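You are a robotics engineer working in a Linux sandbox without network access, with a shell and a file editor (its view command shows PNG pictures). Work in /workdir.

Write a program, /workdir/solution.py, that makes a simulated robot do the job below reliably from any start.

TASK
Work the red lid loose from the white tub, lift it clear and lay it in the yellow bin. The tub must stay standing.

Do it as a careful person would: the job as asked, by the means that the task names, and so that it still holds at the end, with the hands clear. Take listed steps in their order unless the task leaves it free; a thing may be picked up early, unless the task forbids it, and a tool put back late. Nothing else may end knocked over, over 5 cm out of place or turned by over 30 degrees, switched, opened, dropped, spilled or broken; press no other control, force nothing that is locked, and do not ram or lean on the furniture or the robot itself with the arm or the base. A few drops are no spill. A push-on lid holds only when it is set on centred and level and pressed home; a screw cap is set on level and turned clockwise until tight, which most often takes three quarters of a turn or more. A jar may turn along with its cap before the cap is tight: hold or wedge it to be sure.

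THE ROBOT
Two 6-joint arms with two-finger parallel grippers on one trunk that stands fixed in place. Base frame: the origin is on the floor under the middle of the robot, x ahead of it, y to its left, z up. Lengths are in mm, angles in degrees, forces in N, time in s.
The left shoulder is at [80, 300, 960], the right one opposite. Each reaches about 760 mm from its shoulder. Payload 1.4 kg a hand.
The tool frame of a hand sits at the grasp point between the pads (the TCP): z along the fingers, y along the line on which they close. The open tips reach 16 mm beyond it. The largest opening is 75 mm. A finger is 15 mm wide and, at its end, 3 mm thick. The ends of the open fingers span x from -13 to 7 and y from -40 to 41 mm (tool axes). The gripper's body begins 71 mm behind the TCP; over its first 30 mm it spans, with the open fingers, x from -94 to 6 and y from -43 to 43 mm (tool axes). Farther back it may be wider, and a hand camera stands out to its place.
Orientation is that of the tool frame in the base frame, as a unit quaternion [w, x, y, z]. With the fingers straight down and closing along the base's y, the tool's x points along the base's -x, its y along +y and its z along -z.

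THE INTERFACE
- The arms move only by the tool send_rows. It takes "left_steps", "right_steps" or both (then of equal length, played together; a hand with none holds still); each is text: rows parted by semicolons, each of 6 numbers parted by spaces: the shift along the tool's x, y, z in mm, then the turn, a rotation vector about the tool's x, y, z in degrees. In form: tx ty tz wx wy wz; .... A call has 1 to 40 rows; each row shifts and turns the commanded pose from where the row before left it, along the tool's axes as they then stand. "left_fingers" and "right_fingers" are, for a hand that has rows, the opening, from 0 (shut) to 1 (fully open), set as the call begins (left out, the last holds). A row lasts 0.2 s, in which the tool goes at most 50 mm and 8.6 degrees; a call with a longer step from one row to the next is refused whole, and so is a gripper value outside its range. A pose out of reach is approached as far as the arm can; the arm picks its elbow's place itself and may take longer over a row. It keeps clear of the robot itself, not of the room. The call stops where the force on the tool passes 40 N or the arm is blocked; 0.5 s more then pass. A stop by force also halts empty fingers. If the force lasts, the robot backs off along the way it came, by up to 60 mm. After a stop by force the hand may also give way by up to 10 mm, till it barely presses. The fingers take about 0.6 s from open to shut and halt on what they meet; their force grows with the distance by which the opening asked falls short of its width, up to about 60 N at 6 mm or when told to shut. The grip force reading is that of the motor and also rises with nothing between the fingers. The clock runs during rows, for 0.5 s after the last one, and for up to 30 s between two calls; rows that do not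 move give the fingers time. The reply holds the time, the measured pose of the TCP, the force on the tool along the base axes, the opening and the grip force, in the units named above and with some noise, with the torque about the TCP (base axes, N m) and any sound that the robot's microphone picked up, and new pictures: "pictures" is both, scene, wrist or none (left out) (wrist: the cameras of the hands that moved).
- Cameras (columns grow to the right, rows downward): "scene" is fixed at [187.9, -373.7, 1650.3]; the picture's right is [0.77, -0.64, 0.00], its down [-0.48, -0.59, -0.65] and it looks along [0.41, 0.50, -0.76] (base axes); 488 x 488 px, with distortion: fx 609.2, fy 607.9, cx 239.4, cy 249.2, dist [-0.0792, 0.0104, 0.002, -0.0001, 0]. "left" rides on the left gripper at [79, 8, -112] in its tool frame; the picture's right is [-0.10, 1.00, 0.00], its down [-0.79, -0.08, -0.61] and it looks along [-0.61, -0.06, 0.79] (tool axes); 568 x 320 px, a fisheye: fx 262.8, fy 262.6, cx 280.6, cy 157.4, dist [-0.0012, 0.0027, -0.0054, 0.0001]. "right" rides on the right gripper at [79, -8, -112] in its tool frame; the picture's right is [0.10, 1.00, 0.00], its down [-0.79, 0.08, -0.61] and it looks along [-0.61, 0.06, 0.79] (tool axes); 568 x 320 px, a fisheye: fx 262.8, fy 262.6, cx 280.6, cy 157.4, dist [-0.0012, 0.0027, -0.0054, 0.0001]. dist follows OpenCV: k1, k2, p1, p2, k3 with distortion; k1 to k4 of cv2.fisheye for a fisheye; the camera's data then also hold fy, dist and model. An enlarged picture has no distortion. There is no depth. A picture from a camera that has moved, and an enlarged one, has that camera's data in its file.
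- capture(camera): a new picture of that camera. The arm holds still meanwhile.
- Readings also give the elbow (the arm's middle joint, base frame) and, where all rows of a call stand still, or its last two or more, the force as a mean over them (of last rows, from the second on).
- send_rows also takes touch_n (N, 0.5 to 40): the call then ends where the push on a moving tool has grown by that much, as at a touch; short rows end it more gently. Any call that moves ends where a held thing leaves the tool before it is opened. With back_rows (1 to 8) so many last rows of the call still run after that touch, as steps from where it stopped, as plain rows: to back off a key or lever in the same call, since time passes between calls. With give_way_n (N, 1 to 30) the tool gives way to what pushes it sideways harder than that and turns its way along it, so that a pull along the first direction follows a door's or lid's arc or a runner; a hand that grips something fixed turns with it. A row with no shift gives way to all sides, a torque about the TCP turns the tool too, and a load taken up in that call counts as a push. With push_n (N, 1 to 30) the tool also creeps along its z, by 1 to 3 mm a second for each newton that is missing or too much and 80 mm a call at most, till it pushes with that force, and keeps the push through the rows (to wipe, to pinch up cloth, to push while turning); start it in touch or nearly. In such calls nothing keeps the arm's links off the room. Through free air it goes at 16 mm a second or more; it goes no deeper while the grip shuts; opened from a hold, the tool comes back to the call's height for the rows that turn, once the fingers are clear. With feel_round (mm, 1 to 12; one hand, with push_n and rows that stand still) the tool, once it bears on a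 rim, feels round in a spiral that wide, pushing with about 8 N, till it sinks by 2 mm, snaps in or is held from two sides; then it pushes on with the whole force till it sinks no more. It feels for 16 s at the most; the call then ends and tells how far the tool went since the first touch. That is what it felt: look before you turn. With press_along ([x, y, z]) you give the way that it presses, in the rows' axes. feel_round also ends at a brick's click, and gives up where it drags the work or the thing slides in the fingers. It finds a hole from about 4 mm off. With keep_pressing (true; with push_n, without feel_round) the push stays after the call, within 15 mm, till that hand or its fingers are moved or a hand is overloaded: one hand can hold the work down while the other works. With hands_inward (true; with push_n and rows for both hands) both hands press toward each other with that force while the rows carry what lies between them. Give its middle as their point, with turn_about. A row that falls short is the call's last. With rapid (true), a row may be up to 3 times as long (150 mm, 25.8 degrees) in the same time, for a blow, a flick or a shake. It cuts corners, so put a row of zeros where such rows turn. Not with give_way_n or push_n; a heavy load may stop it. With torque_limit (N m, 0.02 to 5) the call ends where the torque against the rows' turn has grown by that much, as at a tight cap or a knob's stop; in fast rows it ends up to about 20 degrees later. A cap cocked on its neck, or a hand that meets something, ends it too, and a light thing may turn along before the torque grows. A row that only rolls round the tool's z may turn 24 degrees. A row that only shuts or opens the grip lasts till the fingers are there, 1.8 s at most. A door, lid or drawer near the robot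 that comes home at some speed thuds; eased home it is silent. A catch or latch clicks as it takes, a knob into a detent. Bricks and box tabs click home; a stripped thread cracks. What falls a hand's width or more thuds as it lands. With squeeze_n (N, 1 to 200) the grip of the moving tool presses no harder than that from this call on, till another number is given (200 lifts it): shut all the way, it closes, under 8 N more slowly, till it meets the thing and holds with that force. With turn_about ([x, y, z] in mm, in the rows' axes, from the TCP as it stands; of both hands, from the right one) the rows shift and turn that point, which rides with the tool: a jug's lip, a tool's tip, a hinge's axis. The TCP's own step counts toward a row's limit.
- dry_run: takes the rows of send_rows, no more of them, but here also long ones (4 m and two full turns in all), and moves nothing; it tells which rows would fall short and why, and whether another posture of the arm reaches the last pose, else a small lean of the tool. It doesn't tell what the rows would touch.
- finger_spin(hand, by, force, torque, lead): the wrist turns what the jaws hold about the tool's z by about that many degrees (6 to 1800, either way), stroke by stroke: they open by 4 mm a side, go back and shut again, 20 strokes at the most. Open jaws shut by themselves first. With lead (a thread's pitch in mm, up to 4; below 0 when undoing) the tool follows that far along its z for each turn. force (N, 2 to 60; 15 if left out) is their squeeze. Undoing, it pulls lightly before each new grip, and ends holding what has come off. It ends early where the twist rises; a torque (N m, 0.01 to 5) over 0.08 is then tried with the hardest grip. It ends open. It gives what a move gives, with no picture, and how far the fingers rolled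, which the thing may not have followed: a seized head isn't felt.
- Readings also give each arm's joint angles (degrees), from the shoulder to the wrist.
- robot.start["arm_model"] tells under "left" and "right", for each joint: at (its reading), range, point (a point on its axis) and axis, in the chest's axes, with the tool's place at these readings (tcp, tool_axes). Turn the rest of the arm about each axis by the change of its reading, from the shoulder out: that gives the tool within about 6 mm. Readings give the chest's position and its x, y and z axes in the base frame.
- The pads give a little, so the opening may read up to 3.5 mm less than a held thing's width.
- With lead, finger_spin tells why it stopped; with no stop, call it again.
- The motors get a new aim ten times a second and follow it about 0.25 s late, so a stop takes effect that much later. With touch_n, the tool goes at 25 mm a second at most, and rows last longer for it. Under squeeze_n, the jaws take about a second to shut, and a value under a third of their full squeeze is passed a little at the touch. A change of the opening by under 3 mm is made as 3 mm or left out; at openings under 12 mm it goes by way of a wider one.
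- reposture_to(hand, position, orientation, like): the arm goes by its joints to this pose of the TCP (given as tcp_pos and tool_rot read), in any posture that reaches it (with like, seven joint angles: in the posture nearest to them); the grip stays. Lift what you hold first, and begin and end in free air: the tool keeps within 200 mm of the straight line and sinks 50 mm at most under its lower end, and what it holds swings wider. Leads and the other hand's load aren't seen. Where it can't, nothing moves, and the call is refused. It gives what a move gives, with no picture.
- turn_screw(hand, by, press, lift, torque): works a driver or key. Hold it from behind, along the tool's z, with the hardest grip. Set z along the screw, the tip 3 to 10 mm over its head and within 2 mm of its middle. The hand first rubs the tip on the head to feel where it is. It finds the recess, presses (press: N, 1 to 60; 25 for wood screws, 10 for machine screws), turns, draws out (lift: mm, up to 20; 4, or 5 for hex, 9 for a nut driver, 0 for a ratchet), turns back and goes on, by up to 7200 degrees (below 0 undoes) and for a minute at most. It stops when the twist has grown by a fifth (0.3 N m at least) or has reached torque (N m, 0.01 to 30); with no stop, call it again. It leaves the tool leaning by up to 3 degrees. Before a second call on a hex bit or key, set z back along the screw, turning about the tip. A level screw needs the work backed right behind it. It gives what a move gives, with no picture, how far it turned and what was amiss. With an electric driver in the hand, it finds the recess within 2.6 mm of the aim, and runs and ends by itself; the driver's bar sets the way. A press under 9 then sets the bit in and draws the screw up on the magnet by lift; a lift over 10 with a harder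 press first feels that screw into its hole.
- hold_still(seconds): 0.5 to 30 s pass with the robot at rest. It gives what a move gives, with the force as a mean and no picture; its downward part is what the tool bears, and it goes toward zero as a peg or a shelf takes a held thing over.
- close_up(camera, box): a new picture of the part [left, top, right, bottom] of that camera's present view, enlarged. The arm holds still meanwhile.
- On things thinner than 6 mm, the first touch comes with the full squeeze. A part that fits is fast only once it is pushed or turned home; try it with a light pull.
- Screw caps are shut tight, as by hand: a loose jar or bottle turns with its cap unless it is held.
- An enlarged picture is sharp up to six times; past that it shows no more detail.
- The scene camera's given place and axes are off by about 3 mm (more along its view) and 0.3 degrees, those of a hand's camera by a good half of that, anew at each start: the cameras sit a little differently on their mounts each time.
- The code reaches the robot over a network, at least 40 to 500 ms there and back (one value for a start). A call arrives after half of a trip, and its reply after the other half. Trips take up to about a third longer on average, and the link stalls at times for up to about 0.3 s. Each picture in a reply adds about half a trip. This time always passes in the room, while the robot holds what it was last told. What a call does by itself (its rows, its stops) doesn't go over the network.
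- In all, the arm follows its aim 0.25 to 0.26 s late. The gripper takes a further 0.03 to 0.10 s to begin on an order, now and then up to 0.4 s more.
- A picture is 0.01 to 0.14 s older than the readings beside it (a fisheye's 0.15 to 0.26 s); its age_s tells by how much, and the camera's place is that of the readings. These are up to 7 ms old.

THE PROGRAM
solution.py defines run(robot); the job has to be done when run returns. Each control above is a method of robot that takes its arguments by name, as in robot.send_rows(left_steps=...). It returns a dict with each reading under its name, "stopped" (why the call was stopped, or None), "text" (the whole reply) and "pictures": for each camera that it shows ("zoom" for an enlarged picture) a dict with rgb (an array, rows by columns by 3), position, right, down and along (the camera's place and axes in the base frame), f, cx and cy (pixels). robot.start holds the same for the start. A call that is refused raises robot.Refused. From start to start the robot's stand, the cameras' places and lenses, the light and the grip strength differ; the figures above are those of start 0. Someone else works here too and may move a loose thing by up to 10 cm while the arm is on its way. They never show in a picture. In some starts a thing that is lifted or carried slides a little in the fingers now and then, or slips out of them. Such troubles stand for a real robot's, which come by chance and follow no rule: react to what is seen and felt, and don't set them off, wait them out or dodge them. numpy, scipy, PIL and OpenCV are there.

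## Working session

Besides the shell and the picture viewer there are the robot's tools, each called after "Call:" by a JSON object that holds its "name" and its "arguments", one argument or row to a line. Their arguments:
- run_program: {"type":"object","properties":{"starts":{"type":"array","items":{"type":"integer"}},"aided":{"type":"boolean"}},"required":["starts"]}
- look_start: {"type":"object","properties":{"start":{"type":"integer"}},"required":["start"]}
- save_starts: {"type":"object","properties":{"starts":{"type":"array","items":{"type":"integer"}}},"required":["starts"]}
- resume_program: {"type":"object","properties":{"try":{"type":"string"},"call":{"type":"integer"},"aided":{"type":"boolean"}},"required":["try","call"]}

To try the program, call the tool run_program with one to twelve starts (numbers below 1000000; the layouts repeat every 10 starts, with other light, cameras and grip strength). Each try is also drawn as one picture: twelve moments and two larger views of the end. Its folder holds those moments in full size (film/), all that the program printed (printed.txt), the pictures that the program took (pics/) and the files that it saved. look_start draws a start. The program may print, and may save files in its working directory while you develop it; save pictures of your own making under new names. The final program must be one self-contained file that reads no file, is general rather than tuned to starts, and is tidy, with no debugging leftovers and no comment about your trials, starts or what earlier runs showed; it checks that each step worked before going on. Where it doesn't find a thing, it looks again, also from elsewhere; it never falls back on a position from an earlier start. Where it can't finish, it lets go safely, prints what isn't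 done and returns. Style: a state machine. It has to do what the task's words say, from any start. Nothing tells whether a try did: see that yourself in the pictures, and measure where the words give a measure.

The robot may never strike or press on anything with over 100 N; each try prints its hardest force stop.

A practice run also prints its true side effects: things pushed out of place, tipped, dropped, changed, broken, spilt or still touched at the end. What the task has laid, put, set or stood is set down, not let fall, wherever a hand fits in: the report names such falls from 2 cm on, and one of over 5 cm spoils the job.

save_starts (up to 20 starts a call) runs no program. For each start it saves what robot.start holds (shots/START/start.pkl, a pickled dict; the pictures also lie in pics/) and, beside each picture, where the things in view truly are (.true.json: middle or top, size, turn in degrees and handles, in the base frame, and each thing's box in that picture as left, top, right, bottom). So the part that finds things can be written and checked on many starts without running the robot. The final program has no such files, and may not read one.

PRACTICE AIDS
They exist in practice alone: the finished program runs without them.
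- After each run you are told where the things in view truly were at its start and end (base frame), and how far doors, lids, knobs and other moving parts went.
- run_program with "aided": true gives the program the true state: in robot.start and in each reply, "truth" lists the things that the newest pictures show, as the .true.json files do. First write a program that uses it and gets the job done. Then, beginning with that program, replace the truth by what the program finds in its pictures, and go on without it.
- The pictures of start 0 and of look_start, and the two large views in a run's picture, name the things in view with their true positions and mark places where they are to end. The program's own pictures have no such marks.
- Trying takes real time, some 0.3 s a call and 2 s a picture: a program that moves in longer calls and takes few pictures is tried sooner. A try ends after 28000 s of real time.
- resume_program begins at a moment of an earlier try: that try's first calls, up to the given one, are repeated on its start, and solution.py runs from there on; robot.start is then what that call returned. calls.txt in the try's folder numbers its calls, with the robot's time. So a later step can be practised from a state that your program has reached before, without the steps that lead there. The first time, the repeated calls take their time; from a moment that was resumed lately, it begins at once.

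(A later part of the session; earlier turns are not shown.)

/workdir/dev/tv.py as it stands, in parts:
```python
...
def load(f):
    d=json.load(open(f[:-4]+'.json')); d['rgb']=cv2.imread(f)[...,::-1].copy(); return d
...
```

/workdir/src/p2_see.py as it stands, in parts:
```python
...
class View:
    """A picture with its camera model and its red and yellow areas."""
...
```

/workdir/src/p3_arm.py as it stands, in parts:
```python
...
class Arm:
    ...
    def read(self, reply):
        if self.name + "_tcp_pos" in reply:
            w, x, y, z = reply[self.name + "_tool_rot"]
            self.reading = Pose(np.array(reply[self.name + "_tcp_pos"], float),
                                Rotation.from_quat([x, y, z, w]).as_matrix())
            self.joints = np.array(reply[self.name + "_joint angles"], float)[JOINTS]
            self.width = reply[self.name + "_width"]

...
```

```bash
cd /workdir; cat src/p3_arm.py src/p4_plan.py
```

```text
# ------------------------------------------------------------------ motion

JOINTS = [0, 1, 3, 4, 5, 6]          # the third entry of the readings is no joint
STIFFNESS = np.array([80.0, 80.0, 80.0, 10.0, 10.0, 10.0])    # N m per radian
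MOST_LAG, MOST_TWIST = 110.0, 24.0   # how far a pushing tool may trail its command


class Trouble(Exception):
    """A step did not work out; the hands let go and the job is taken up afresh."""


def path(start, end, count):
    """Poses along a straight line, with heading, pitch and roll changing evenly."""
    first, last = hand_angles(start.R), hand_angles(end.R)
    shares = np.arange(1, count) / count
    return [Pose(start.p + s * (end.p - start.p), hand_axes(*(first + s * (last - first))))
            for s in shares] + [end]


def rows_text(poses):
    rows = [np.r_[a.R.T @ (b.p - a.p), turn_vector(a.R.T @ b.R)] for a, b in zip(poses, poses[1:])]
    return "; ".join(" ".join(f"{value:.3f}" for value in row) for row in rows)


class Arm:
    """One arm: its kinematics, its readings and the pose it was last told."""

    def __init__(self, name, start):
        model = start["arm_model"][name]
        chest, chest_axes = np.array(start["chest position"]), np.array(start["chest axes"])
        self.name = name
        self.side = 1 if name == "left" else -1
        self.zero = np.array(model["at"])[JOINTS]
        self.low, self.high = np.array(model["range"])[JOINTS].T
        self.pivots = chest + np.array(model["point"])[JOINTS] @ chest_axes
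        self.axles = unit(np.array(model["axis"])[JOINTS] @ chest_axes)
        self.tool = Pose(chest + np.array(model["tcp"]) @ chest_axes,
                         Rotation.from_matrix((np.array(model["tool_axes"]) @ chest_axes).T).as_matrix())
        self.skew = np.eye(3)        # the axes that are read, in the hand's true axes
        self.read(start)
        self.command = self.reading

    def read(self, reply):
        if self.name + "_tcp_pos" in reply:
            w, x, y, z = reply[self.name + "_tool_rot"]
            self.reading = Pose(np.array(reply[self.name + "_tcp_pos"], float),
                                Rotation.from_quat([x, y, z, w]).as_matrix())
            self.joints = np.array(reply[self.name + "_joint angles"], float)[JOINTS]
            self.width = reply[self.name + "_width"]

    @property
    def pose(self):
        return Pose(self.reading.p, self.reading.R @ self.skew.T)

    def forward(self, joints):
        """The tool's pose and its Jacobian (m and radians) at these joint angles."""
        R, shift, axles, pivots = np.eye(3), np.zeros(3), [], []
        for axle, pivot, angle in zip(self.axles, self.pivots, np.radians(joints - self.zero)):
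            axles.append(R @ axle)
            pivots.append(R @ pivot + shift)
            R = R @ cv2.Rodrigues(axle * angle)[0]
            shift = pivots[-1] - R @ pivot
        p = R @ self.tool.p + shift
        return Pose(p, R @ self.tool.R), np.hstack([np.cross(axles, p - np.array(pivots)) / 1000, axles]).T

    def inverse(self, pose, joints):
        """The joint angles that come nearest to the pose from the given ones, and whether they reach it."""
        low, high = self.low + 1, self.high - 1
        for _ in range(30):
            at, jacobian = self.forward(joints)
            error = np.r_[(pose.p - at.p) / 1000, 0.1 * np.radians(turn_vector(pose.R @ at.R.T))]
            if norm(error) < 1e-4:
                return joints, True
            jacobian[3:] *= 0.1
            step = np.linalg.lstsq(jacobian, error, rcond=1e-3)[0]
            jacobian[:, ((joints <= low) & (step < 0)) | ((joints >= high) & (step > 0))] = 0
            step = np.degrees(np.linalg.solve(jacobian.T @ jacobian + 2e-5 * np.eye(6), jacobian.T @ error))
            joints = np.clip(joints + step * min(1, 20 / max(np.abs(step).max(), 1)), low, high)
        return joints, False

    def within_reach(self, poses):
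        """The poses, with each one that is out of reach replaced by the nearest that is not."""
        joints, reachable = self.joints, []
        for pose in poses:
            joints, reached = self.inverse(pose, joints)
            reachable.append(pose if reached else self.forward(joints)[0])
        return reachable

    def pushing(self, joints, force):
        """The joint command with which the soft arm pushes with this force at its fingertips."""
        at, jacobian = self.forward(joints)
        wrench = np.r_[force, np.cross(at.R[:, 2] * 0.016, force)]
        return joints + np.degrees(jacobian.T @ wrench / STIFFNESS)

    def aim(self, pose):
        """The command for a true pose."""
        return Pose(pose.p, pose.R @ self.skew)

    def aim_ahead(self, pose):
        """The same, led by as much as the arm now trails its command."""
        lead, twist = self.command.p - self.reading.p, turn_vector(self.command.R @ self.reading.R.T)
        return Pose(pose.p + lead * min(1, 25 / max(norm(lead), 1)),
                    turn(twist * min(1, 5 / max(norm(twist), 1))) @ pose.R @ self.skew)


class Rig:
    """The robot's calls, in terms of poses."""

    def __init__(self, robot):
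        self.robot = robot
        self.left, self.right = Arm("left", robot.start), Arm("right", robot.start)
        self.arms = (self.left, self.right)
        self.popped = False

    def note(self, reply):
        for arm in self.arms:
            arm.read(reply)
        self.popped |= any(line.startswith("heard") and "pop" in line for line in reply["text"].splitlines())
        return reply

    def send(self, commands, step=30.0, swing=6.0, wait=0, widths=None, **options):
        """Runs the arms to these commands, by at most step mm and swing degrees a row."""
        count = 1
        for arm, goal in commands.items():
            angles = norm(hand_angles(goal.R) - hand_angles(arm.command.R))
            count = max(count, int(np.ceil(max(norm(goal.p - arm.command.p) / step, angles / swing))))
        poses = {arm: arm.within_reach(path(arm.command, goal, count)) for arm, goal in commands.items()}
        poses = {arm: line + line[-1:] * wait for arm, line in poses.items()}
        options.update({arm.name + "_fingers": width / FULL_OPENING for arm, width in (widths or {}).items()})
        for first in range(0, count + wait, 40):
            for arm in commands:
                part = poses[arm][first:first + 40]
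                options[arm.name + "_steps"] = rows_text([arm.command] + part)
                arm.command = part[-1]
            reply = self.note(self.robot.send_rows(**options))
            if reply["stopped"] or "out of reach" in reply["text"]:
                for arm in commands:
                    arm.command = arm.reading
                raise Trouble(f"a move ended early ({reply['stopped'] or 'out of reach'})")

    def move(self, poses, **options):
        self.send({arm: arm.aim(pose) for arm, pose in poses.items()}, **options)

    def creep(self, arm, pose, stride=6.0, tolerance=1.2):
        """Goes to the pose in short moves, each making up for the lag of the one before."""
        start = arm.pose
        for waypoint in path(start, pose, max(1, int(np.ceil(norm(pose.p - start.p) / stride)))):
            self.send({arm: arm.aim_ahead(waypoint)}, step=max(4.0, stride / 2), swing=3)
        for _ in range(5):
            if norm(pose.p - arm.pose.p) < tolerance:
                break
            self.send({arm: arm.aim_ahead(pose)}, step=4, swing=3)

    def grip(self, arm, width, wait=3, **options):
        self.send({arm: arm.command}, widths={arm: width}, wait=wait, **options)

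    def brace(self, rests, forces):
        """Makes each arm push with its force from its rest (joint angles and pose).

        The forces are scaled down where an arm would trail its command by more than it may.
        """
        def commands(scale):
            for arm, (joints, rest) in rests.items():
                slack, taut = arm.forward(joints)[0], arm.forward(arm.pushing(joints, scale * forces[arm]))[0]
                yield arm, Pose(rest.p + taut.p - slack.p, taut.R @ slack.R.T @ rest.R)

        excess = max(max(norm(pose.p - rests[arm][1].p) / MOST_LAG,
                         norm(turn_vector(pose.R @ rests[arm][1].R.T)) / MOST_TWIST) for arm, pose in commands(1))
        self.send(dict(commands(1 / max(1, excess))), step=5, swing=1.8, wait=1)

    def hand_view(self, arm):
        view = View(self.note(self.robot.capture(camera=arm.name))["pictures"][arm.name])
        view.turn_about(arm.reading.p, arm.pose.R @ arm.reading.R.T)
        return view

    def scene_view(self):
        return View(self.note(self.robot.capture(camera="scene"))["pictures"]["scene"])


# ---------------------------------------------------------------- planning

PINCH_OPENING = 32.0
PRY_DEPTH = 18.0                     # of the prying tips below the lid's middle
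PRY_LEAN = 10.0                      # the lower finger leads the upper one toward the tub by this angle
BRACE_FORCE = 20.0


def hand_balls(arm):
    """Balls (x, y, z, radius in tool axes) that stand for the fingers' roots, hand, wrist and camera."""
    balls = [(x, y, z, 12) for x in (-82, -57, -31, -6) for y in (-31, 31) for z in (-81, -93)]
    balls += [(x, y, z, 10) for y in (-22, 22) for x, z in ((-3, -35), (-25, -35), (-3, -58), (-45, -58))]
    balls += [(-44, 0, z, 36) for z in (-125, -165, -205, -245)]
    balls += [(x, 8 * arm.side, -112, r) for x, r in ((20, 8), (45, 8), (79, 16))]
    return np.array(balls, float)


def clearance(arm, pose, bin_pose):
    """The least gap between the hand and the table or the bin, which is taken as a solid block."""
    balls = hand_balls(arm)
    local = (pose.p + balls[:, :3] @ pose.R.T - bin_pose.p) @ bin_pose.R
    outside = np.abs(local[:, :2]) - (np.array([BIN_LENGTH, BIN_WIDTH]) / 2 - 20)
    beside = np.linalg.norm(np.maximum(outside, 0), axis=1) - 20
    above = local[:, 2] - BIN_HEIGHT
    gaps = np.where((beside > 0) & (above > 0), np.hypot(beside, above), np.maximum(beside, above))
    return float(np.min(np.minimum(gaps, local[:, 2]) - balls[:, 3]))


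def joint_room(arm, poses, force=None):
    """The least distance of a joint from its limit in these poses, and in a push from the last one."""
    heading, pitch, roll = hand_angles(poses[0].R)
    joints = np.array([0, 60, 80, pitch - 60, 90 + arm.side * heading, -arm.side * roll], float)
    visited = []
    for pose in poses:
        joints, reached = arm.inverse(arm.aim(pose), joints)
        if not reached:
            return -1.0
        visited.append(joints)
    if force is not None:
        visited.append(arm.pushing(joints, force))
    return float(np.min(np.minimum(np.array(visited) - arm.low, arm.high - np.array(visited))))


class Approach(namedtuple("Approach", "heading pitch roll inward depth")):
    """How a hand meets the tub: its angles, the bearing from its tips to the tub's axis,
    and the depth of its tips below the lid's middle."""

    @property
    def axes(self):
        return hand_axes(self.heading, self.pitch, self.roll)

    @property
    def corner(self):
        """The corner of the fingertips that comes first to the tub's wall, in tool axes."""
        return np.array([6.0 if self.axes[:, 0] @ bearing(self.inward) > 0 else -4.0, 0.0, 16.0])

    def at(self, lid, gap, rise=0.0):
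        """The hand's pose with its tips this far from the tub's wall."""
        tips = lid - bearing(self.inward) * (TUB_TOP_RADIUS - 1.2 + gap) + UP * (rise - self.depth)
        return Pose(tips - self.axes @ self.corner, self.axes)

    def lookout(self, lid):
        """A pose from which the hand's camera sees the whole lid from a little above."""
        axes = hand_axes(self.heading, 4, 90 * np.sign(self.roll))
        return Pose(lid - bearing(self.heading) * 122 + axes[:, 0] * 20 + UP * 42, axes)

    def strain(self, arm, lid, bin_pose):
        """How ill the approach suits this arm and place; infinite where it won't do."""
        poses = [self.lookout(lid), self.at(lid, 20), self.at(lid, -5)]
        gap = min(clearance(arm, pose, bin_pose) for pose in poses)
        if gap < 4:
            return np.inf
        room = joint_room(arm, poses, bearing(self.inward) * BRACE_FORCE)
        if room < 2:
            return np.inf
        return 0.3 * max(0, 10 - room) ** 2 + 0.05 * max(0, 22 - gap) ** 2


def pinch_choices():
    """Level approaches for the hand that takes the rim, each with a cost."""
    for heading, slant in itertools.product(range(10, 61, 5), (15, 25, 35)):
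        yield Approach(heading, 0, -90, heading + slant, 0.0), 0.02 * (slant - 20) ** 2


def pry_choices():
    """Approaches for the prying hand, rolled so that its lower finger alone bears on the wall."""
    for heading, slant, pitch in itertools.product(range(-75, -34, 5), (40, 50), (0, 3)):
        lead = np.sin(np.radians(PRY_LEAN)) + np.sin(np.radians(pitch)) * np.cos(np.radians(slant))
        roll = -90 - np.degrees(np.arcsin(lead / np.sin(np.radians(slant))))
        yield Approach(heading, pitch, roll, heading - slant, PRY_DEPTH), pitch + 0.4 * (slant - 40)


def workable(arm, choices, lid, bin_pose):
    rated = [(approach, cost + approach.strain(arm, lid, bin_pose)) for approach, cost in choices]
    return [(approach, cost) for approach, cost in rated if cost < np.inf]


def best_pair(pinches, pries):
    """The cheapest pinch and pry that face each other across the tub, or None."""
    best, least = None, np.inf
    for (pinch, a), (pry, b) in itertools.product(pinches, pries):
        askew = abs(pry.inward + 180 - pinch.inward)
        cost = a + b + 0.05 * askew ** 2
        if askew <= 30 and cost < least:
            best, least = (pinch, pry), cost
    return best
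```

```bash
cd /workdir; cat src/p5_job.py
```

```text
# ----------------------------------------------------------------- the job

LAY_PITCH, TIP_PITCH, LAST_TILT = 38.0, 60.0, 12.0
LAY_REACH = 88.0                     # from the bin's middle to where the lid's far edge lands
# Hand positions (x, distance to the side, z) and pitches from which to look over the table.
VIEWPOINTS = ((330, 180, 1040, 60), (400, 300, 970, 90), (400, 380, 1040, 60), (300, 430, 980, 90))


def shade(view, area):
    """The colours of an area, without their brightness."""
    colours = view.rgb[area]
    return colours / (colours.sum(axis=1, keepdims=True) + 1)


class Job:
    """The states of the job; each one returns the next, or None when there is no more to do."""

    def __init__(self, robot):
        self.rig = Rig(robot)
        self.left, self.right = self.rig.arms
        self.table = None            # its height
        self.lid = None              # its middle
        self.bin = None
        self.pinch = self.pry = None
        self.held = None             # the lid's middle in the right hand's axes
        self.tries = 0
        self.done = False

    # -- looking

    def park(self, viewpoint):
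        x, y, z, pitch = viewpoint
        self.rig.move({arm: Pose(np.array([x, arm.side * y, z], float),
                                 hand_axes(-arm.side * (90 - pitch), pitch, 0)) for arm in self.rig.arms})

    def sight_lid(self, arm):
        """Finds the level lid with a hand's camera, and learns from it how that hand truly leans."""
        fit = find_lid(self.rig.hand_view(arm), 4)
        if fit is None:
            raise Trouble(f"the {arm.name} camera does not see the lid")
        hand = arm.pose
        arm.skew = hand.R.T @ fit.R @ arm.reading.R
        return hand.p + fit.R.T @ (fit.p - hand.p)

    def follow_lid(self, arm, expected, spread):
        fit = track_lid(self.rig.hand_view(arm), Pose(expected, np.eye(3)), spread, 0.7)
        if fit is None or norm(fit.p - expected) > 15:
            raise Trouble("the lid is not where it was")
        return fit.p

    def tub_foot(self, lid):
        """The colours that the left camera sees where the tub's foot stands."""
        view = self.rig.hand_view(self.left)
        toward = view.position - lid
        facing = np.degrees(np.arctan2(toward[1], toward[0]))
        points = [lid + bearing(facing + angle) * TUB_FOOT_RADIUS + UP * (height - LID_HEIGHT)
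                  for angle in (-25, 0, 25) for height in (10, 24)]
        return shade(view, view.area_of(np.array(points)))

    # -- states

    def survey(self):
        for viewpoint in VIEWPOINTS:
            self.park(viewpoint)
            view = self.rig.scene_view()
            lid = find_lid(view)
            if lid is None:
                continue
            self.table = self.table or lid.p[2] - LID_HEIGHT
            self.lid, self.bin = lid.p, find_bin(view, self.table)
            if self.bin:
                return self.stage
        raise Trouble("the lid or the bin is not to be seen")

    def plan(self):
        pair = best_pair(workable(self.right, pinch_choices(), self.lid, self.bin),
                         workable(self.left, pry_choices(), self.lid, self.bin))
        if pair is None:
            raise Trouble("the hands cannot get at the tub from both sides")
        self.pinch, self.pry = pair

    def stage(self):
        self.plan()
        lookouts = {self.right: self.pinch.lookout(self.lid), self.left: self.pry.lookout(self.lid)}
        self.rig.move({arm: Pose(pose.p + [-30, arm.side * 20, 50], hand_axes(*hand_angles(pose.R) * [0.7, 7, 0.9]))
                       for arm, pose in lookouts.items()}, widths={self.right: PINCH_OPENING, self.left: 0})
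        self.rig.move(lookouts, step=20, wait=1)
        return self.take_rim

    def take_rim(self):
        rig, arm = self.rig, self.right
        self.sight_lid(self.left)
        lid = self.sight_lid(arm)
        if norm(lid - self.lid) > 30:
            raise Trouble("the tub has moved")
        self.bin = self.bin._replace(p=self.bin.p + lid - self.lid)
        self.lid = lid
        self.plan()
        rig.move({arm: self.pinch.lookout(lid), self.left: self.pry.lookout(lid)}, step=15, wait=1)
        lid = self.sight_lid(arm)
        rig.creep(arm, self.pinch.at(lid, 20), stride=30, tolerance=3)
        lid = self.follow_lid(arm, lid, 5)
        rig.creep(arm, self.pinch.at(lid, -4))
        lid = self.follow_lid(arm, lid + bearing(self.pinch.inward) * 4, 5)
        rig.grip(arm, 0, wait=5, squeeze_n=200)
        if not 7 < arm.width < 13.5:
            raise Trouble("the fingers missed the rim")
        self.lid = self.follow_lid(arm, lid, 5)
        self.held = arm.pose.R.T @ (self.lid - arm.pose.p)
        return self.pry_loose

    def pry_loose(self):
        rig, left, right = self.rig, self.left, self.right
        rig.move({left: self.pry.lookout(self.lid)}, step=15, wait=1, widths={left: 0})
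        lid = self.sight_lid(left)
        foot = self.tub_foot(lid)
        rig.creep(left, self.pry.at(lid, 22), stride=30, tolerance=3)
        lid = self.follow_lid(left, lid, 3)
        rig.creep(left, self.pry.at(lid, 0))
        rests = {arm: (arm.joints, arm.reading) for arm in rig.arms}
        across = bearing((self.pinch.inward + self.pry.inward + 180) / 2)
        rig.popped = False
        for force in (5, BRACE_FORCE + 2 * self.tries):
            rig.brace(rests, {left: force * (0.12 * UP - across), right: force * (across - 0.15 * UP)})
        width = 4
        while width < 34 and not rig.popped:
            width += 4.5
            rig.grip(left, width, wait=1)
        if rig.popped:
            rig.grip(left, width + 5, wait=1)
        rig.send({left: rests[left][1], right: Pose(rests[right][1].p + UP * 6 * rig.popped, rests[right][1].R)},
                 step=5, swing=1.8)
        rig.move({left: self.pry.at(lid, 22)}, step=8)
        rig.move({left: self.pry.lookout(lid)}, step=15, wait=1, widths={left: 0})
        self.tries += 1
        if not rig.popped:
            if self.tries >= 4:
                raise Trouble("the lid does not come loose")
            return self.pry_loose
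        start = right.pose
        rig.creep(right, Pose(start.p + UP * 40, start.R), stride=14, tolerance=4)
        now = self.tub_foot(lid)
        if np.mean(np.linalg.norm(now - np.median(foot, axis=0), axis=1) < 0.04) < 0.5:
            rig.creep(right, start, stride=14)
            return self.pry_loose
        return self.carry

    def laying(self, height, pitch=LAY_PITCH):
        """The hand's pose in which the held lid's far edge is this high over the bin's floor."""
        along = self.bin.R[:, 0]
        axes = hand_axes(np.degrees(np.arctan2(along[1], along[0])), pitch, -90)
        edge = self.bin.p + along * LAY_REACH + UP * (BIN_FLOOR + height)
        return Pose(edge - axes @ (self.held + [0, LID_THICKNESS / 2, LID_RADIUS]), axes)

    def carry(self):
        rig, arm = self.rig, self.right
        start = arm.pose
        rig.move({arm: Pose(start.p + UP * 25, start.R)}, step=15)
        rig.move({arm: self.laying(105)}, step=20, swing=4, wait=1)
        return self.lay

    def lay(self):
        rig, arm = self.rig, self.right
        seen = find_bin(rig.hand_view(arm), self.bin.p[2], 1.0)
        self.bin = Pose(seen.p, turn([0, 0, turn_vector(seen.R)[2]]))
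        rig.creep(arm, self.laying(60), stride=25, tolerance=3)
        rig.creep(arm, self.laying(-2), stride=12, tolerance=2)
        down = self.laying(0)
        along = self.bin.R[:, 0]
        heading = hand_angles(down.R)[0]
        chord = self.held[2] + LID_RADIUS - 10
        far_edge = down.p + down.R @ [0, LID_THICKNESS / 2, self.held[2] + LID_RADIUS]
        for share in (0.25, 0.5, 0.75, 1.0):
            tilt = np.radians(LAY_PITCH + share * (LAST_TILT - LAY_PITCH))
            axes = hand_axes(heading, LAY_PITCH + share * (TIP_PITCH - LAY_PITCH), -90)
            width, depth = 12 + share * 18, 6 + share * 8
            near_edge = far_edge + chord * (UP * np.sin(tilt) - along * np.cos(tilt))
            pose = Pose(near_edge - axes @ [0, width / 2, 16 - depth], axes)
            rig.send({arm: arm.aim_ahead(pose)}, step=4, swing=1.5, widths={arm: width})
        rig.move({arm: Pose(pose.p - pose.R[:, 2] * 30, pose.R)}, step=5)
        rig.move({arm: Pose(pose.p - pose.R[:, 2] * 60 + UP * 80, pose.R)}, step=20)
        self.done = True


def run(robot):
    job = Job(robot)
    state = job.survey
    while state:
        state = state()
```

```bash
cd /workdir; ls runs/022_start5 runs/022_start5/film runs/022_start5/pics; cat runs/022_start5/printed.txt | cut -c1-220; cat dev/tv.py; cat dev/t5.py
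```

```text
runs/022_start5:
calls.txt
film
film.png
joints.jsonl
pics
printed.txt
solution.py

runs/022_start5/film:
00_0s.png
01_2s.png
02_14s.png
03_19s.png
04_25s.png
05_35s.png
06_40s.png
07_54s.png
08_60s.png
09_65s.png
10_78s.png
11_80s.png

runs/022_start5/pics:
000_left.json
000_left.png
000_right.json
000_right.png
000_scene.json
000_scene.png
002_scene.json
002_scene.png
006_left.json
006_left.png
007_right.json
007_right.png
009_right.json
009_right.png
012_right.json
012_right.png
024_right.json
024_right.png
026_right.json
026_right.png
028_left.json
028_left.png
029_left.json
029_left.png
035_left.json
035_left.png
058_left.json
058_left.png
062_right.json
062_right.png
      T  tub [650 150 850] t0 y90 lid [650 150 898] t0 y90 bin [ 690 -120  840] t0 y90
[1] 2s move<park l p[ 330.4  182.2 1038. ] a[-28.7  60.5   0.5] e[ 0.4  2.2 -2. ] F[ 2.7 -0.5  2. ] w74.9 g0
[1] 2s move<park r p[ 331.6 -180.3 1037.1] a[28.8 60.2 -0.4] e[ 1.6 -0.3 -2.9] F[ 2.4 -0.9 -0.3] w74.9 g0
[2] capture {'camera': 'scene'} scene_view<survey
         find_lid [651.4 155.  888.2] rot[-0.4  0.2  0. ] cost 1.8 mis 0.15 seen 0.98
         find_bin [ 691.1 -118.3  791.1] rot[ 0.   0.  -0.3] cost 1.1 mis 0.00 seen 0.84
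   PLAN [ 50.   0. -90.  75.   0.] [ -55.     0.  -103.1 -105.    18. ] skew [0. 0. 0.] [0. 0. 0.]
[3] 6s move<stage l p[533.1 262.5 979.4] a[-38.5  28.5 -80.6] e[-1.9 -1.  -0.8] F[-5.8 -2.2  0. ] w0.0 g42
[3] 6s move<stage r p[557.2  23.6 979.6] a[ 35.   28.4 -80.5] e[-1.1 -5.1 -0.6] F[-6.3 -5.2 -0.1] w32.3 g0
[4] 8s move<stage l p[564.  243.4 934. ] a[-54.5   3.9 -89.9] e[-1.  -0.1  3.8] F[-3.5 -1.9  1.8] w0.0 g42
[4] 8s move<stage r p[586.4  49.1 929.7] a[ 50.    4.6 -89.6] e[-1.9  0.4 -0.5] F[-5.3 -3.   3.2] w32.3 g0
[5] capture {'camera': 'left'} hand_view<sight_lid
         find_lid [641.  149.8 911.9] rot[ 1.7 -5.8  0. ] cost 3.5 mis 0.16 seen 0.98
[6] capture {'camera': 'right'} hand_view<sight_lid
         find_lid [642.  150.1 911.2] rot[3.3 0.4 0. ] cost 6.7 mis 0.29 seen 0.99
   PLAN [ 50.   0. -90.  75.   0.] [ -60.     0.  -105.7 -100.    18. ] skew [ 2.3 -0.2  2.4] [ 1.9 -0.4  5.7]
[7] 10s move<take_rim l p[563.5 242.7 950.8] a[-59.6   3.9 -89.8] e[-0.3 -1.8  3.1] F[-4.2 -1.4  1.8] w0.0 g42
[7] 10s move<take_rim r p[578.7  43.5 935.6] a[ 49.7   5.6 -90. ] e[ -0.3   0.9 -12.1] F[ 2.6  2.9 -3. ] w32.3 g0
[8] capture {'camera': 'right'} hand_view<sight_lid
         find_lid [641.8 148.3 907.1] rot[-0.   0.2  0. ] cost 5.0 mis 0.24 seen 0.98
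[9] 11s creep<take_rim r p[593.   48.4 935. ] a[ 49.9   1.7 -90.3] e[-3.2  1.1  1.4] F[-6.1 -2.4  3.7] w32.3 g0
[10] 12s creep<take_rim r p[614.   51.6 908.2] a[ 50.   -0.1 -89.7] e[-2.4 -0.4  2.3] F[-5.2 -2.6  3.3] w32.3 g0
[11] capture {'camera': 'right'} hand_view<follow_lid
         track_lid [641.  147.1 905.3] rot[-0.3 -0.6  0. ] cost 4.7 mis 0.23 seen 0.99
[12] 13s creep<take_rim r p[616.4  56.  909.7] a[ 50.2  -0.7 -90. ] e[-0.8 -0.6  4.3] F[-6.1 -3.3  3.3] w32.3 g0
[13] 14s creep<take_rim r p[617.1  59.3 908.4] a[ 50.2  -0.4 -89.8] e[ 0.5 -2.3  5.7] F[-4.8 -4.2  0.3] w32.3 g0
[14] 15s creep<take_rim r p[615.2  67.3 906.9] a[ 49.9  -0.  -89.8] e[-1.  -0.7  6.2] F[-2.8 -2.4  3.2] w32.3 g0
[15] 16s creep<take_rim r p[618.1  69.4 906.1] a[ 49.9  -0.1 -89.8] e[-0.5 -1.6  6.4] F[-3.6 -1.3  0.6] w32.3 g0
[16] 17s creep<take_rim r p[619.3  74.1 905.5] a[ 49.9  -0.3 -89.9] e[ 0.3 -2.6  6.7] F[-4.1 -3.8  2.8] w32.3 g0
      T  tub [651 152 850] t0 y90 lid [651 152 898] t0 y90
[17] 18s creep<take_rim r p[619.1  74.6 903.7] a[ 49.8   0.1 -89.8] e[ 1.  -3.   5.1] F[-2.4 -2.4  1.6] w32.3 g0
      T  tub [651 153 850] t0 y90 lid [651 153 898] t0 y90
[18] 18s creep<take_rim r p[618.9  75.  901.3] a[ 50.1   0.8 -89.9] e[ 1.4 -3.   1.1] F[-1.5 -1.  -1. ] w32.3 g0
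[19] 19s creep<take_rim r p[618.4  75.7 901.9] a[ 49.9   0.7 -89.9] e[ 1.3 -2.4 -2.2] F[ 1.5  0.3 -0.5] w32.3 g0
[20] 20s creep<take_rim r p[618.5  75.5 905.2] a[ 50.2  -0.1 -90.2] e[ 1.3 -1.9 -2.3] F[-0.8  0.1 -0.2] w32.3 g0
      T  tub [651 154 850] t0 y90 lid [651 154 898] t0 y90
[21] capture {'camera': 'right'} hand_view<follow_lid
         track_lid [640.7 152.  907. ] rot[ 0.2 -0.8  0. ] cost 6.1 mis 0.27 seen 1.00
[22] 22s grip<take_rim r p[618.1  75.7 907.4] a[ 50.1  -0.6 -90.3] e[ 0.9 -1.7 -0.1] F[-0.8  0.   1.2] w9.9 g60
      T  tub [651 155 851] t0 y89 lid [651 155 899] t0 y89
[23] capture {'camera': 'right'} hand_view<follow_lid
         track_lid [640.  153.  907.2] rot[-0.1 -0.8  0. ] cost 10.7 mis 0.30 seen 0.44
[24] 23s move<pry_loose l p[563.  247.5 950.9] a[-59.6   3.8 -89.7] e[ 1.4 -1.1  1.7] F[ 0.2 -0.3  0.6] w0.0 g42
[25] capture {'camera': 'left'} hand_view<sight_lid
         find_lid [633.9 156.9 907.3] rot[0.7 0.8 0. ] cost 4.9 mis 0.20 seen 0.99
[26] capture {'camera': 'left'} hand_view<tub_foot
[27] 24s creep<pry_loose l p[580.9 249.1 936.4] a[-60.1   2.2 -93.4] e[-1.6 -2.   2.5] F[-4.2 -0.7 -1.3] w0.0 g42
[28] 26s creep<pry_loose l p[605.2 255.2 923.4] a[-59.7   1.4 -97.1] e[-1.   0.9  5.5] F[-8.3 -2.6  3.7] w0.0 g42
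      T  lid [651 155 898] t0 y89
[29] 26s creep<pry_loose l p[625.5 254.8 904.8] a[ -59.8    0.8 -101.8] e[-1.1  0.9  5.2] F[-7.3 -1.4  3. ] w0.0 g42
[30] 28s creep<pry_loose l p[646.6 258.2 891.3] a[ -60.    -0.1 -104.8] e[-0.8  1.9  6.7] F[-9.  -0.7  3.4] w0.0 g42
[31] capture {'camera': 'left'} hand_view<follow_lid
      T  tub [651 155 850] t0 y89
         track_lid [629.6 156.1 906.7] rot[-0.  -0.6  0. ] cost 7.5 mis 0.24 seen 0.45
[32] 29s creep<pry_loose l p[646.6 254.4 890.8] a[ -60.1   -0.1 -105.4] e[1.  2.7 7. ] F[ 0.7 -0.2  1.8] w0.0 g42
      T  tub [651 155 851] t0 y89
[33] 30s creep<pry_loose l p[640.8 249.1 879.5] a[ -60.2    0.2 -106.3] e[-1.2  2.9 -3.1] F[ 2.3  1.2 -4.5] w0.0 g42
[34] 31s creep<pry_loose l p[641.3 244.2 884.5] a[ -59.7    0.2 -105.9] e[-1.   2.7 -7.3] F[-3.4 -1.9  2.3] w0.0 g42
[35] 32s creep<pry_loose l p[639.8 239.1 885.4] a[ -59.9    0.3 -106. ] e[-0.6  2.1 -9.8] F[ 2.   1.  -0.6] w0.0 g42
[36] 33s creep<pry_loose l p[637.6 235.6 887.7] a[ -60.     0.  -105.6] e[-0.6  2.5 -9.2] F[10.6  2.6 -4.7] w0.0 g42
[37] 35s brace<pry_loose l p[635.9 230.8 888.2] a[ -60.9    0.  -105.5] e[ 8.9 18.2 -0.6] F[-1.5  3.9  0.1] w0.0 g42
[37] 35s brace<pry_loose r p[616.   79.3 906.7] a[ 50.6  -0.5 -90.4] e[ 15.4 -21.4   6.5] F[-1.4 -4.1  0.4] w9.9 g59
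      T  tub [650 156 851] t0 y90 lid [650 156 898] t0 y90
[38] 39s brace<pry_loose l p[634.  224.6 888.4] a[ -61.7   -0.1 -105.1] e[38.3 65.8 -2.6] F[ 4.4 14.8 -2.7] w0.0 g42
[38] 39s brace<pry_loose r p[612.3  84.5 906.1] a[ 51.5  -0.3 -90.5] e[ 63.2 -73.8  23.4] F[ -6.1 -15.4   2.8] w9.9 g59
      T  tub [650 156 850] t0 y90
[39] 40s grip<pry_loose l p[634.3 225.3 890.5] a[ -61.7   -0.4 -104.6] e[38.6 66.5 -0.5] F[ 4.6 15.8 -2. ] w8.0 g0
      T  tub [649 157 850] t0 y90 lid [649 156 898] t0 y90
[40] 41s grip<pry_loose l p[634.5 225.7 890.9] a[ -61.7   -0.3 -104.4] e[38.8 66.9 -0.1] F[ 5.5 15.6 -2.2] w12.2 g0
[41] 42s grip<pry_loose l p[634.5 225.1 890.8] a[ -61.7   -0.3 -104.1] e[38.8 66.3 -0.2] F[ 3.6 14.7 -2.5] w16.7 g0
     | heard: pop
      T  tub [649 156 850] t0 y90 lid [649 157 900] t1 y90
[42] 43s grip<pry_loose l p[634.6 225.4 892.1] a[ -61.7   -0.4 -104. ] e[38.9 66.6  1.1] F[ 3.9 15.  -1.4] w22.8 g0
      T  tub [649 156 851] t1 y90 lid [649 157 902] t2 y90
[43] 48s pry_loose l p[637.6 236.  891.6] a[ -60.2   -0.1 -105.6] e[0.  0.4 3.9] F[-7.2 -1.1  2.7] w22.8 g0
[43] 48s pry_loose r p[616.9  75.5 908.1] a[ 50.1  -0.6 -90.5] e[-1.1 -0.4 -5. ] F[-2.  -1.6 -0.2] w9.9 g59
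      T  tub [648 156 850] t0 y90 lid [649 155 902] t2 y90
[44] 50s move<pry_loose l p[641.9 255.8 893.9] a[ -60.    -0.5 -104.6] e[ 0.5 -1.   6.9] F[-5.9 -2.   2.2] w22.8 g0
      T  lid [649 155 901] t2 y90
[45] 52s move<pry_loose l p[553.6 251.7 944.2] a[-59.9   4.1 -90.6] e[ 2.4 -0.  -4.5] F[ 4.5  0.2 -1.2] w0.0 g46
[46] 53s creep<pry_loose r p[618.   76.7 915.3] a[ 50.2   0.1 -90.3] e[  0.    0.8 -11.1] F[ 6.9  4.  -5.8] w9.9 g59
      T  tub [648 157 850] t0 y90 lid [650 156 907] t2 y90
[47] 54s creep<pry_loose r p[618.2  75.  935.2] a[ 50.   -0.2 -90.3] e[  1.1   0.3 -10.3] F[ 4.   4.  -2.7] w9.9 g59
      T  lid [650 155 928] t2 y90
[48] 55s creep<pry_loose r p[617.5  75.5 948.4] a[ 50.1  -0.8 -90.4] e[ 1.5  0.3 -9.6] F[ 6.3  3.7 -4.3] w9.9 g59
      T  lid [650 155 942] t2 y90
[49] capture {'camera': 'left'} hand_view<tub_foot
[50] 56s move<carry r p[617.5  75.5 962.2] a[ 50.1   0.1 -90.2] e[  0.    0.  -11.2] F[ 2.5  2.3 -2.9] w9.9 g59
      T  lid [650 155 954] t2 y90
[51] 60s move<carry r p[ 657.4 -154.7 1011.5] a[  0.3  37.8 -89.9] e[-2.2  2.4  0.9] F[-11.   -5.   -3.7] w9.9 g59
      T  lid [ 719 -122  963] t36 y46
[52] capture {'camera': 'right'} hand_view<lay
      T  lid [ 719 -122  964] t36 y46
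         find_bin [ 686.6 -119.3  804.6] rot[0.2 1.2 1.1] cost 18.4 mis 0.23 seen 0.96
[53] 62s creep<lay r p[ 660.9 -155.  1001.8] a[  0.4  37.5 -89.7] e[-1.3  1.4  7.8] F[-1.4 -0.5  1.9] w9.9 g59
      T  lid [ 722 -122  954] t36 y45
[54] 62s creep<lay r p[ 663.  -154.2  977. ] a[  0.3  38.1 -90.1] e[-0.9  0.5  6.5] F[0.6 0.9 1.6] w9.9 g59
      T  lid [ 724 -122  929] t36 y46
[55] 63s creep<lay r p[ 664.4 -153.2  962.3] a[  0.8  38.3 -90.2] e[-1.7 -0.2  7.2] F[-4.8 -2.8  1.5] w9.9 g59
      T  lid [ 725 -120  914] t36 y46
[56] 64s creep<lay r p[ 665.  -152.7  951.9] a[  0.8  38.2 -90.1] e[-1.2  0.2  7.3] F[-1.3 -0.7  1.4] w9.9 g59
      T  lid [ 726 -120  903] t36 y46
[57] 65s creep<lay r p[ 665.3 -153.1  942.1] a[  0.9  38.1 -90. ] e[-0.6  0.1  8. ] F[-1.4  0.3  2.3] w9.9 g59
      T  lid [ 726 -120  894] t36 y46
[58] 66s creep<lay r p[ 665.3 -152.9  930.9] a[  0.8  38.2 -90.1] e[-0.1  0.1  7.9] F[-0.2  0.3  2.5] w9.9 g59
      T  lid [ 726 -120  882] t36 y46
[59] 67s creep<lay r p[ 664.9 -152.3  920. ] a[  1.2  37.9 -89.8] e[-0.1  0.6  7.4] F[4.  2.6 0.8] w9.9 g59
      T  lid [ 726 -119  871] t36 y46
[60] 68s creep<lay r p[ 664.  -152.   908.5] a[  1.   38.5 -90.1] e[-1.2  1.3  5.8] F[-1.1  1.1  1.9] w9.9 g59
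      T  lid [ 725 -120  860] t37 y46
[61] 69s creep<lay r p[ 666.1 -151.   902.6] a[  1.2  37.7 -90. ] e[-0.2  2.8  8.8] F[1.4 0.7 2.2] w9.9 g59
      T  lid [ 728 -119  854] t36 y46
[62] 70s creep<lay r p[ 665.8 -152.7  899.9] a[  1.2  37.7 -90. ] e[0.4 2.7 9.1] F[1.1 1.3 2.9] w9.9 g59
      T  lid [ 727 -119  852] t36 y46
[63] 72s lay r p[ 660.3 -154.5  886.5] a[  0.8  43.4 -90.6] e[-0.4  0.8  5.2] F[-4.3 -0.4  0.6] w16.7 g0
      T  lid [ 723 -118  841] t27 y46
[64] 73s lay r p[ 657.2 -152.1  875.7] a[  0.7  49.1 -90.4] e[-1.2  1.4  4. ] F[-9.5 -3.5 -0.6] w20.9 g0
      T  lid [ 719 -112  834] t21 y39
[65] 74s lay r p[ 658.  -152.1  863.8] a[  1.1  54.5 -89.8] e[0.3 2.1 5.8] F[-8.4 -3.8 -0.9] w25.8 g0
      T  lid [ 718 -113  809] t0 y38
[66] 76s lay r p[ 656.  -152.9  846.2] a[  1.4  59.7 -89.5] e[-0.   1.9  6.1] F[-14.4  -4.7  -0.2] w30.0 g0
[67] 78s move<lay r p[ 642.7 -154.8  862.3] a[  1.3  60.6 -90. ] e[ 1.3 -1.8 -9.6] F[ 4.1  0.4 -1.4] w30.0 g0
[68] 80s move<lay r p[ 626.1 -153.9  975.3] a[  2.   60.  -89.2] e[-0.3 -0.6 -2.5] F[-4.9 -1.5 -2.1] w30.0 g0



                                                                                                                                                                                                                            
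import sys,json,pickle,glob,time
exec(''.join(open(f).read() for f in sorted(glob.glob('/workdir/src/p[1-4]*.py'))))
np.set_printoptions(precision=1,suppress=True,linewidth=200)
def load(f):
    d=json.load(open(f[:-4]+'.json')); d['rgb']=cv2.imread(f)[...,::-1].copy(); return d
def shot(s,cam='scene'):
    p=pickle.load(open(f'/workdir/shots/{s}/start.pkl','rb'))['pictures'][cam]
    t={x['name']:x for x in json.load(open(f'/workdir/shots/{s}/pics/000_{cam}.true.json'))['things']}
    return p,t
def draw(v,pts,im=None,col=(0,255,0)):
    if im is None: im=np.ascontiguousarray(v.rgb[...,::-1].clip(0,255).astype(np.uint8))
    for u in v.pixels(pts):
        if abs(u).max()<5000: cv2.circle(im,(int(round(u[0])),int(round(u[1]))),0,col,1)
    return im
S0=pickle.load(open('/workdir/shots/0/start.pkl','rb'))
L,Rr=Arm('left',S0),Arm('right',S0)
exec(open('/workdir/dev/tv.py').read())
for T,Bo in [((540,100),None),((570,100),None),((600,100),None),((600,200),(640,-170)),((650,150),None),((650,50),None),((700,100),(640,-170)),((750,100),(690,-170)),((720,-20),(690,-220)),((600,60),(640,-170)),((600,30),(640,-170)),((600,0),(640,-170)),((650,-20),(690,-220)),((650,250),(690,-120)),((600,100),(560,-120)),((600,100),(640,-70))]:
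    lid=np.array([*T,897.5]); B=Pose(np.array([*(Bo or (T[0]+40,T[1]-270)),800.]),np.eye(3)); t0=time.time()
    a=workable(Rr,pinch_choices(),lid,B); b=workable(L,pry_choices(),lid,B); P=best_pair(a,b)
    print(T,Bo,len(a),len(b),None if P is None else (np.array(P[0]),np.array(P[1]),'%.0f'%min(clearance(Rr,P[0].at(lid,g),B) for g in (20,-5))),'%.1fs'%(time.time()-t0))
```

View /workdir/start0/pics/000_scene.png

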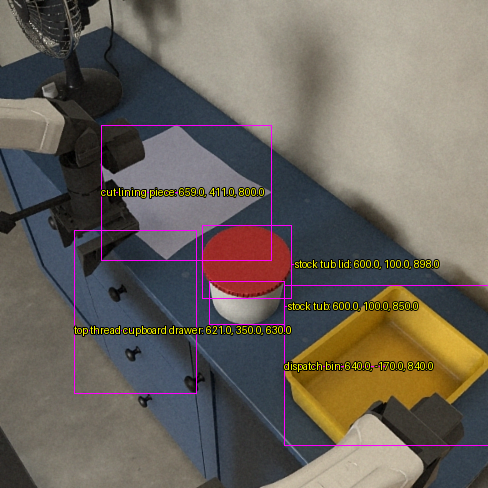

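View /workdir/runs/022_start5/film.png

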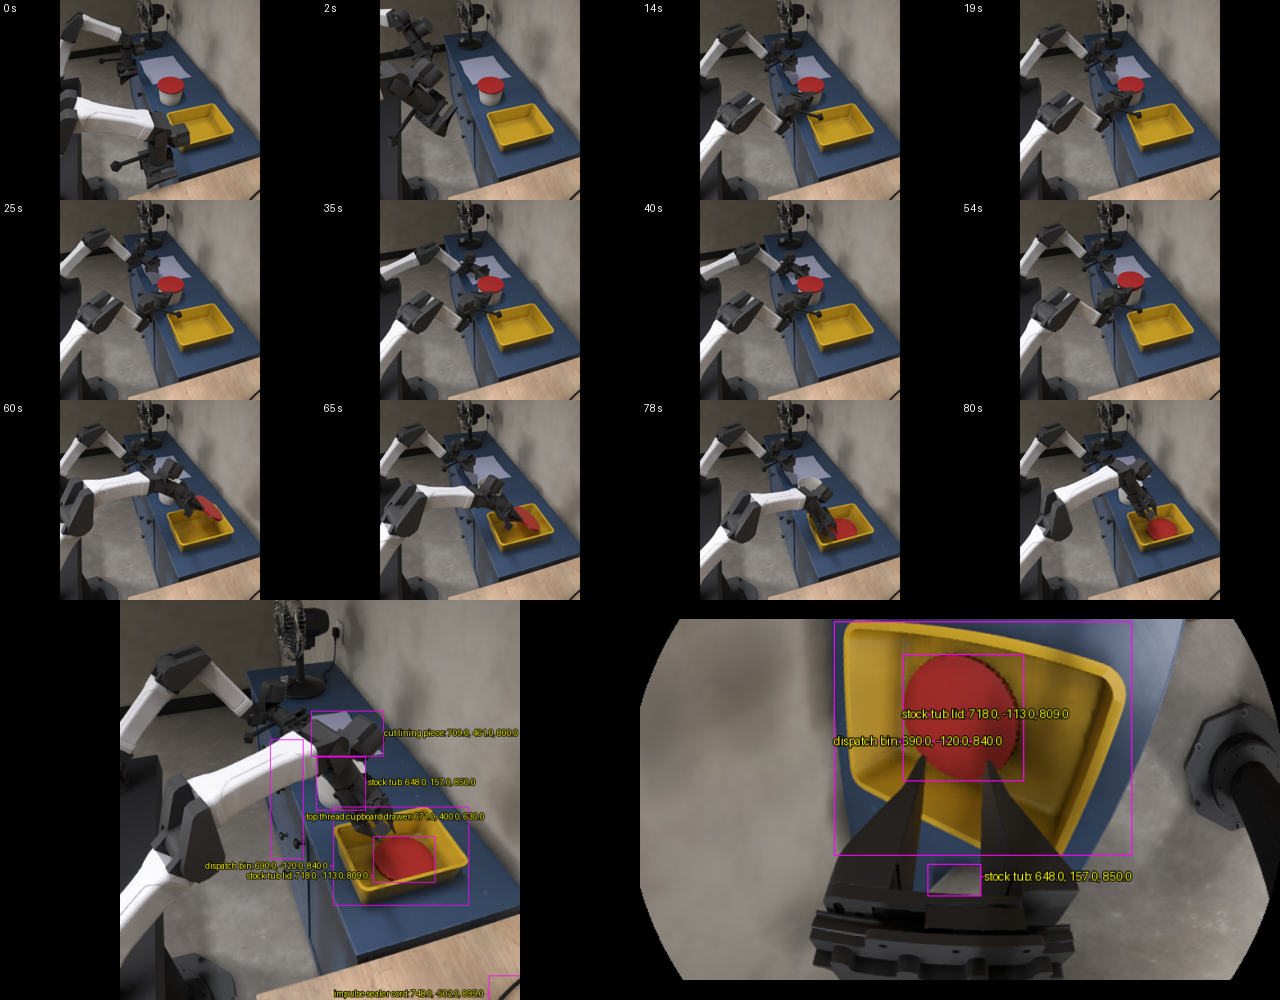

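```bash
cd /workdir; for s in 3 4 7; do echo == $s; grep -n "track_lid\|TROUBLE\|find_lid" runs/021_start$s/printed.txt | cut -c1-160; ls runs/021_start$s/pics | grep png | tr '\n' ' '; echo; done; cat dev/col.py | head -40; cat dev/t6.py
```

```text
== 3
5:         find_lid [648.7  96.2 893.5] rot[-0.2  0.3  0. ] cost 1.6 mis 0.14 seen 0.98
13:         find_lid [655.3  99.2 890.9] rot[-0.   1.9  0. ] cost 3.7 mis 0.23 seen 0.98
15:         find_lid [649.9  96.5 907.7] rot[4.9 1.7 0. ] cost 5.5 mis 0.20 seen 0.98
20:         find_lid [650.6  94.  901.5] rot[0.2 0.1 0. ] cost 4.5 mis 0.23 seen 0.96
24:         track_lid [649.6  93.9 901.5] rot[ 0.1 -0.4  0. ] cost 4.2 mis 0.22 seen 1.01
32:         track_lid [632.2  73.2 911.7] rot[6.7 0.3 0. ] cost 100.2 mis 0.68 seen 0.79
33:TROUBLE the lid is not where it was
000_left.png 000_right.png 000_scene.png 002_scene.png 006_left.png 007_right.png 009_right.png 012_right.png 020_right.png 022_scene.png 023_left.png 024_right.png 
== 4
5:         find_lid [602.6  97.1 903.3] rot[0.3 0.4 0. ] cost 2.1 mis 0.18 seen 0.99
13:         find_lid [602.7  97.7 895.6] rot[-0.1  2.7  0. ] cost 4.7 mis 0.23 seen 0.98
15:         find_lid [593.9 101.1 924.3] rot[ 1.4 -4.2  0. ] cost 6.0 mis 0.26 seen 0.97
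20:         find_lid [590.8  97.1 917.6] rot[-0.6 -0.5  0. ] cost 5.4 mis 0.20 seen 0.91
24:         track_lid [589.8  99.2 917.6] rot[ 0.3 -0.4  0. ] cost 4.3 mis 0.23 seen 1.01
32:         track_lid [573.3  72.7 928.8] rot[7.4 1.2 0. ] cost 118.7 mis 0.80 seen 0.79
33:TROUBLE the lid is not where it was
000_left.png 000_right.png 000_scene.png 002_scene.png 006_left.png 007_right.png 009_right.png 012_right.png 020_right.png 023_scene.png 024_left.png 025_right.png 
== 7
5:         find_lid [652.9  97.5 901.1] rot[-0.1  0.3  0. ] cost 1.9 mis 0.20 seen 0.97
13:         find_lid [662.1  92.7 892.1] rot[ 4.4 -7.6  0. ] cost 5.8 mis 0.22 seen 0.98
15:         find_lid [652.6 100.3 896.2] rot[1.1 1.2 0. ] cost 6.5 mis 0.25 seen 0.95
20:         find_lid [652.8  98.8 895.7] rot[0.  0.1 0. ] cost 5.5 mis 0.21 seen 0.95
24:         track_lid [653.3  97.1 894.7] rot[-0.3 -0.3  0. ] cost 3.1 mis 0.20 seen 0.99
32:         track_lid [639.2  74.8 906.8] rot[7.  0.8 0. ] cost 110.0 mis 0.87 seen 0.77
33:TROUBLE the lid is not where it was
000_left.png 000_right.png 000_scene.png 002_scene.png 006_left.png 007_right.png 009_right.png 012_right.png 019_right.png 022_scene.png 023_left.png 024_right.png 
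import cv2, numpy as np, glob
def masks(rgb):
    f=cv2.GaussianBlur(rgb.astype(np.float32),(0,0),0.7)
    r,g,b=f[...,0],f[...,1],f[...,2]
    red=(r-np.maximum(g,b)>0.33*r+4)&(g-b<0.25*(r-b))&(r>28)
    yel=(np.minimum(r,g)-b>0.5*np.minimum(r,g)+4)&(g-b>0.45*(r-b))&(r>0.95*g)&(r>35)
    return red,yel
if __name__=='__main__':
    out=[]
    for s in range(40):
        im=cv2.imread(f'../shots/{s}/pics/000_scene.png'); red,yel=masks(im[...,::-1])
        o=im//3; o[red]=(0,0,255); o[yel]=(0,255,255)
        out.append(cv2.resize(o,(200,200),interpolation=cv2.INTER_AREA))
    A=np.vstack([np.hstack(out[i:i+8]) for i in range(0,40,8)])
    out=[]
    for f in sorted(glob.glob('../runs/008_start0/pics/*_right.png'))[1:13]+sorted(glob.glob('../runs/008_start0/pics/*_left.png'))[1:5]:
        im=cv2.imread(f); red,yel=masks(im[...,::-1])
        o=im//2; o[red]=(0,0,255); o[yel]=(0,255,255)
        out.append(cv2.resize(o,(400,225),interpolation=cv2.INTER_AREA))
    cv2.imwrite('../view/v.png',np.vstack([A]+[np.hstack(out[i:i+4]) for i in range(0,16,4)]))
exec(open('/workdir/dev/tv.py').read())
v=View(load('/workdir/runs/010_start0/pics/033_left.png'))
v.turn_about(np.array([596,209.6,883.6]),turn([0.5,-2,0]))
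o=Outline(v,patches(v.red)[0])
for d in ([0,0,0],[0,0,3],[0,0,-3],[3,3,0]):
    F=o.fit(LID_SHAPE,Pose(np.array([597,108,901.])+d,np.eye(3)),[3]*3,[.7,.7,0]); print(F.p,turn_vector(F.R),F[2:],len(o.edge))
im=draw(v,F.p+LID_EDGES@F.R.T); cv2.imwrite('/workdir/view/v.png',cv2.resize(im[20:220,180:380],None,fx=4,fy=4))
```

```bash
cd /workdir; cat > dev/t8.py <<'E'
exec(open('/workdir/dev/tv.py').read())
fs=['runs/021_start3/pics/020_right.png','runs/021_start4/pics/020_right.png','runs/021_start7/pics/019_right.png','runs/022_start5/pics/026_right.png','runs/022_start5/pics/035_left.png','runs/022_start5/pics/062_right.png']
out=[]
for f in fs:
    v=View(load('/workdir/'+f)); r,g,b=np.moveaxis(v.rgb,2,0)
    red=(r-np.maximum(g,b))/(r+8)
    im=cv2.imread('/workdir/'+f)
    h=cv2.applyColorMap((np.clip(red,0,.8)/.8*255).astype(np.uint8),cv2.COLORMAP_JET)
    out.append(np.vstack([im[:,140:430],h[:,140:430]]))
cv2.imwrite('/workdir/view/v.png',np.hstack(out))
E
python3 dev/t8.py
```

```text
(no output)
```

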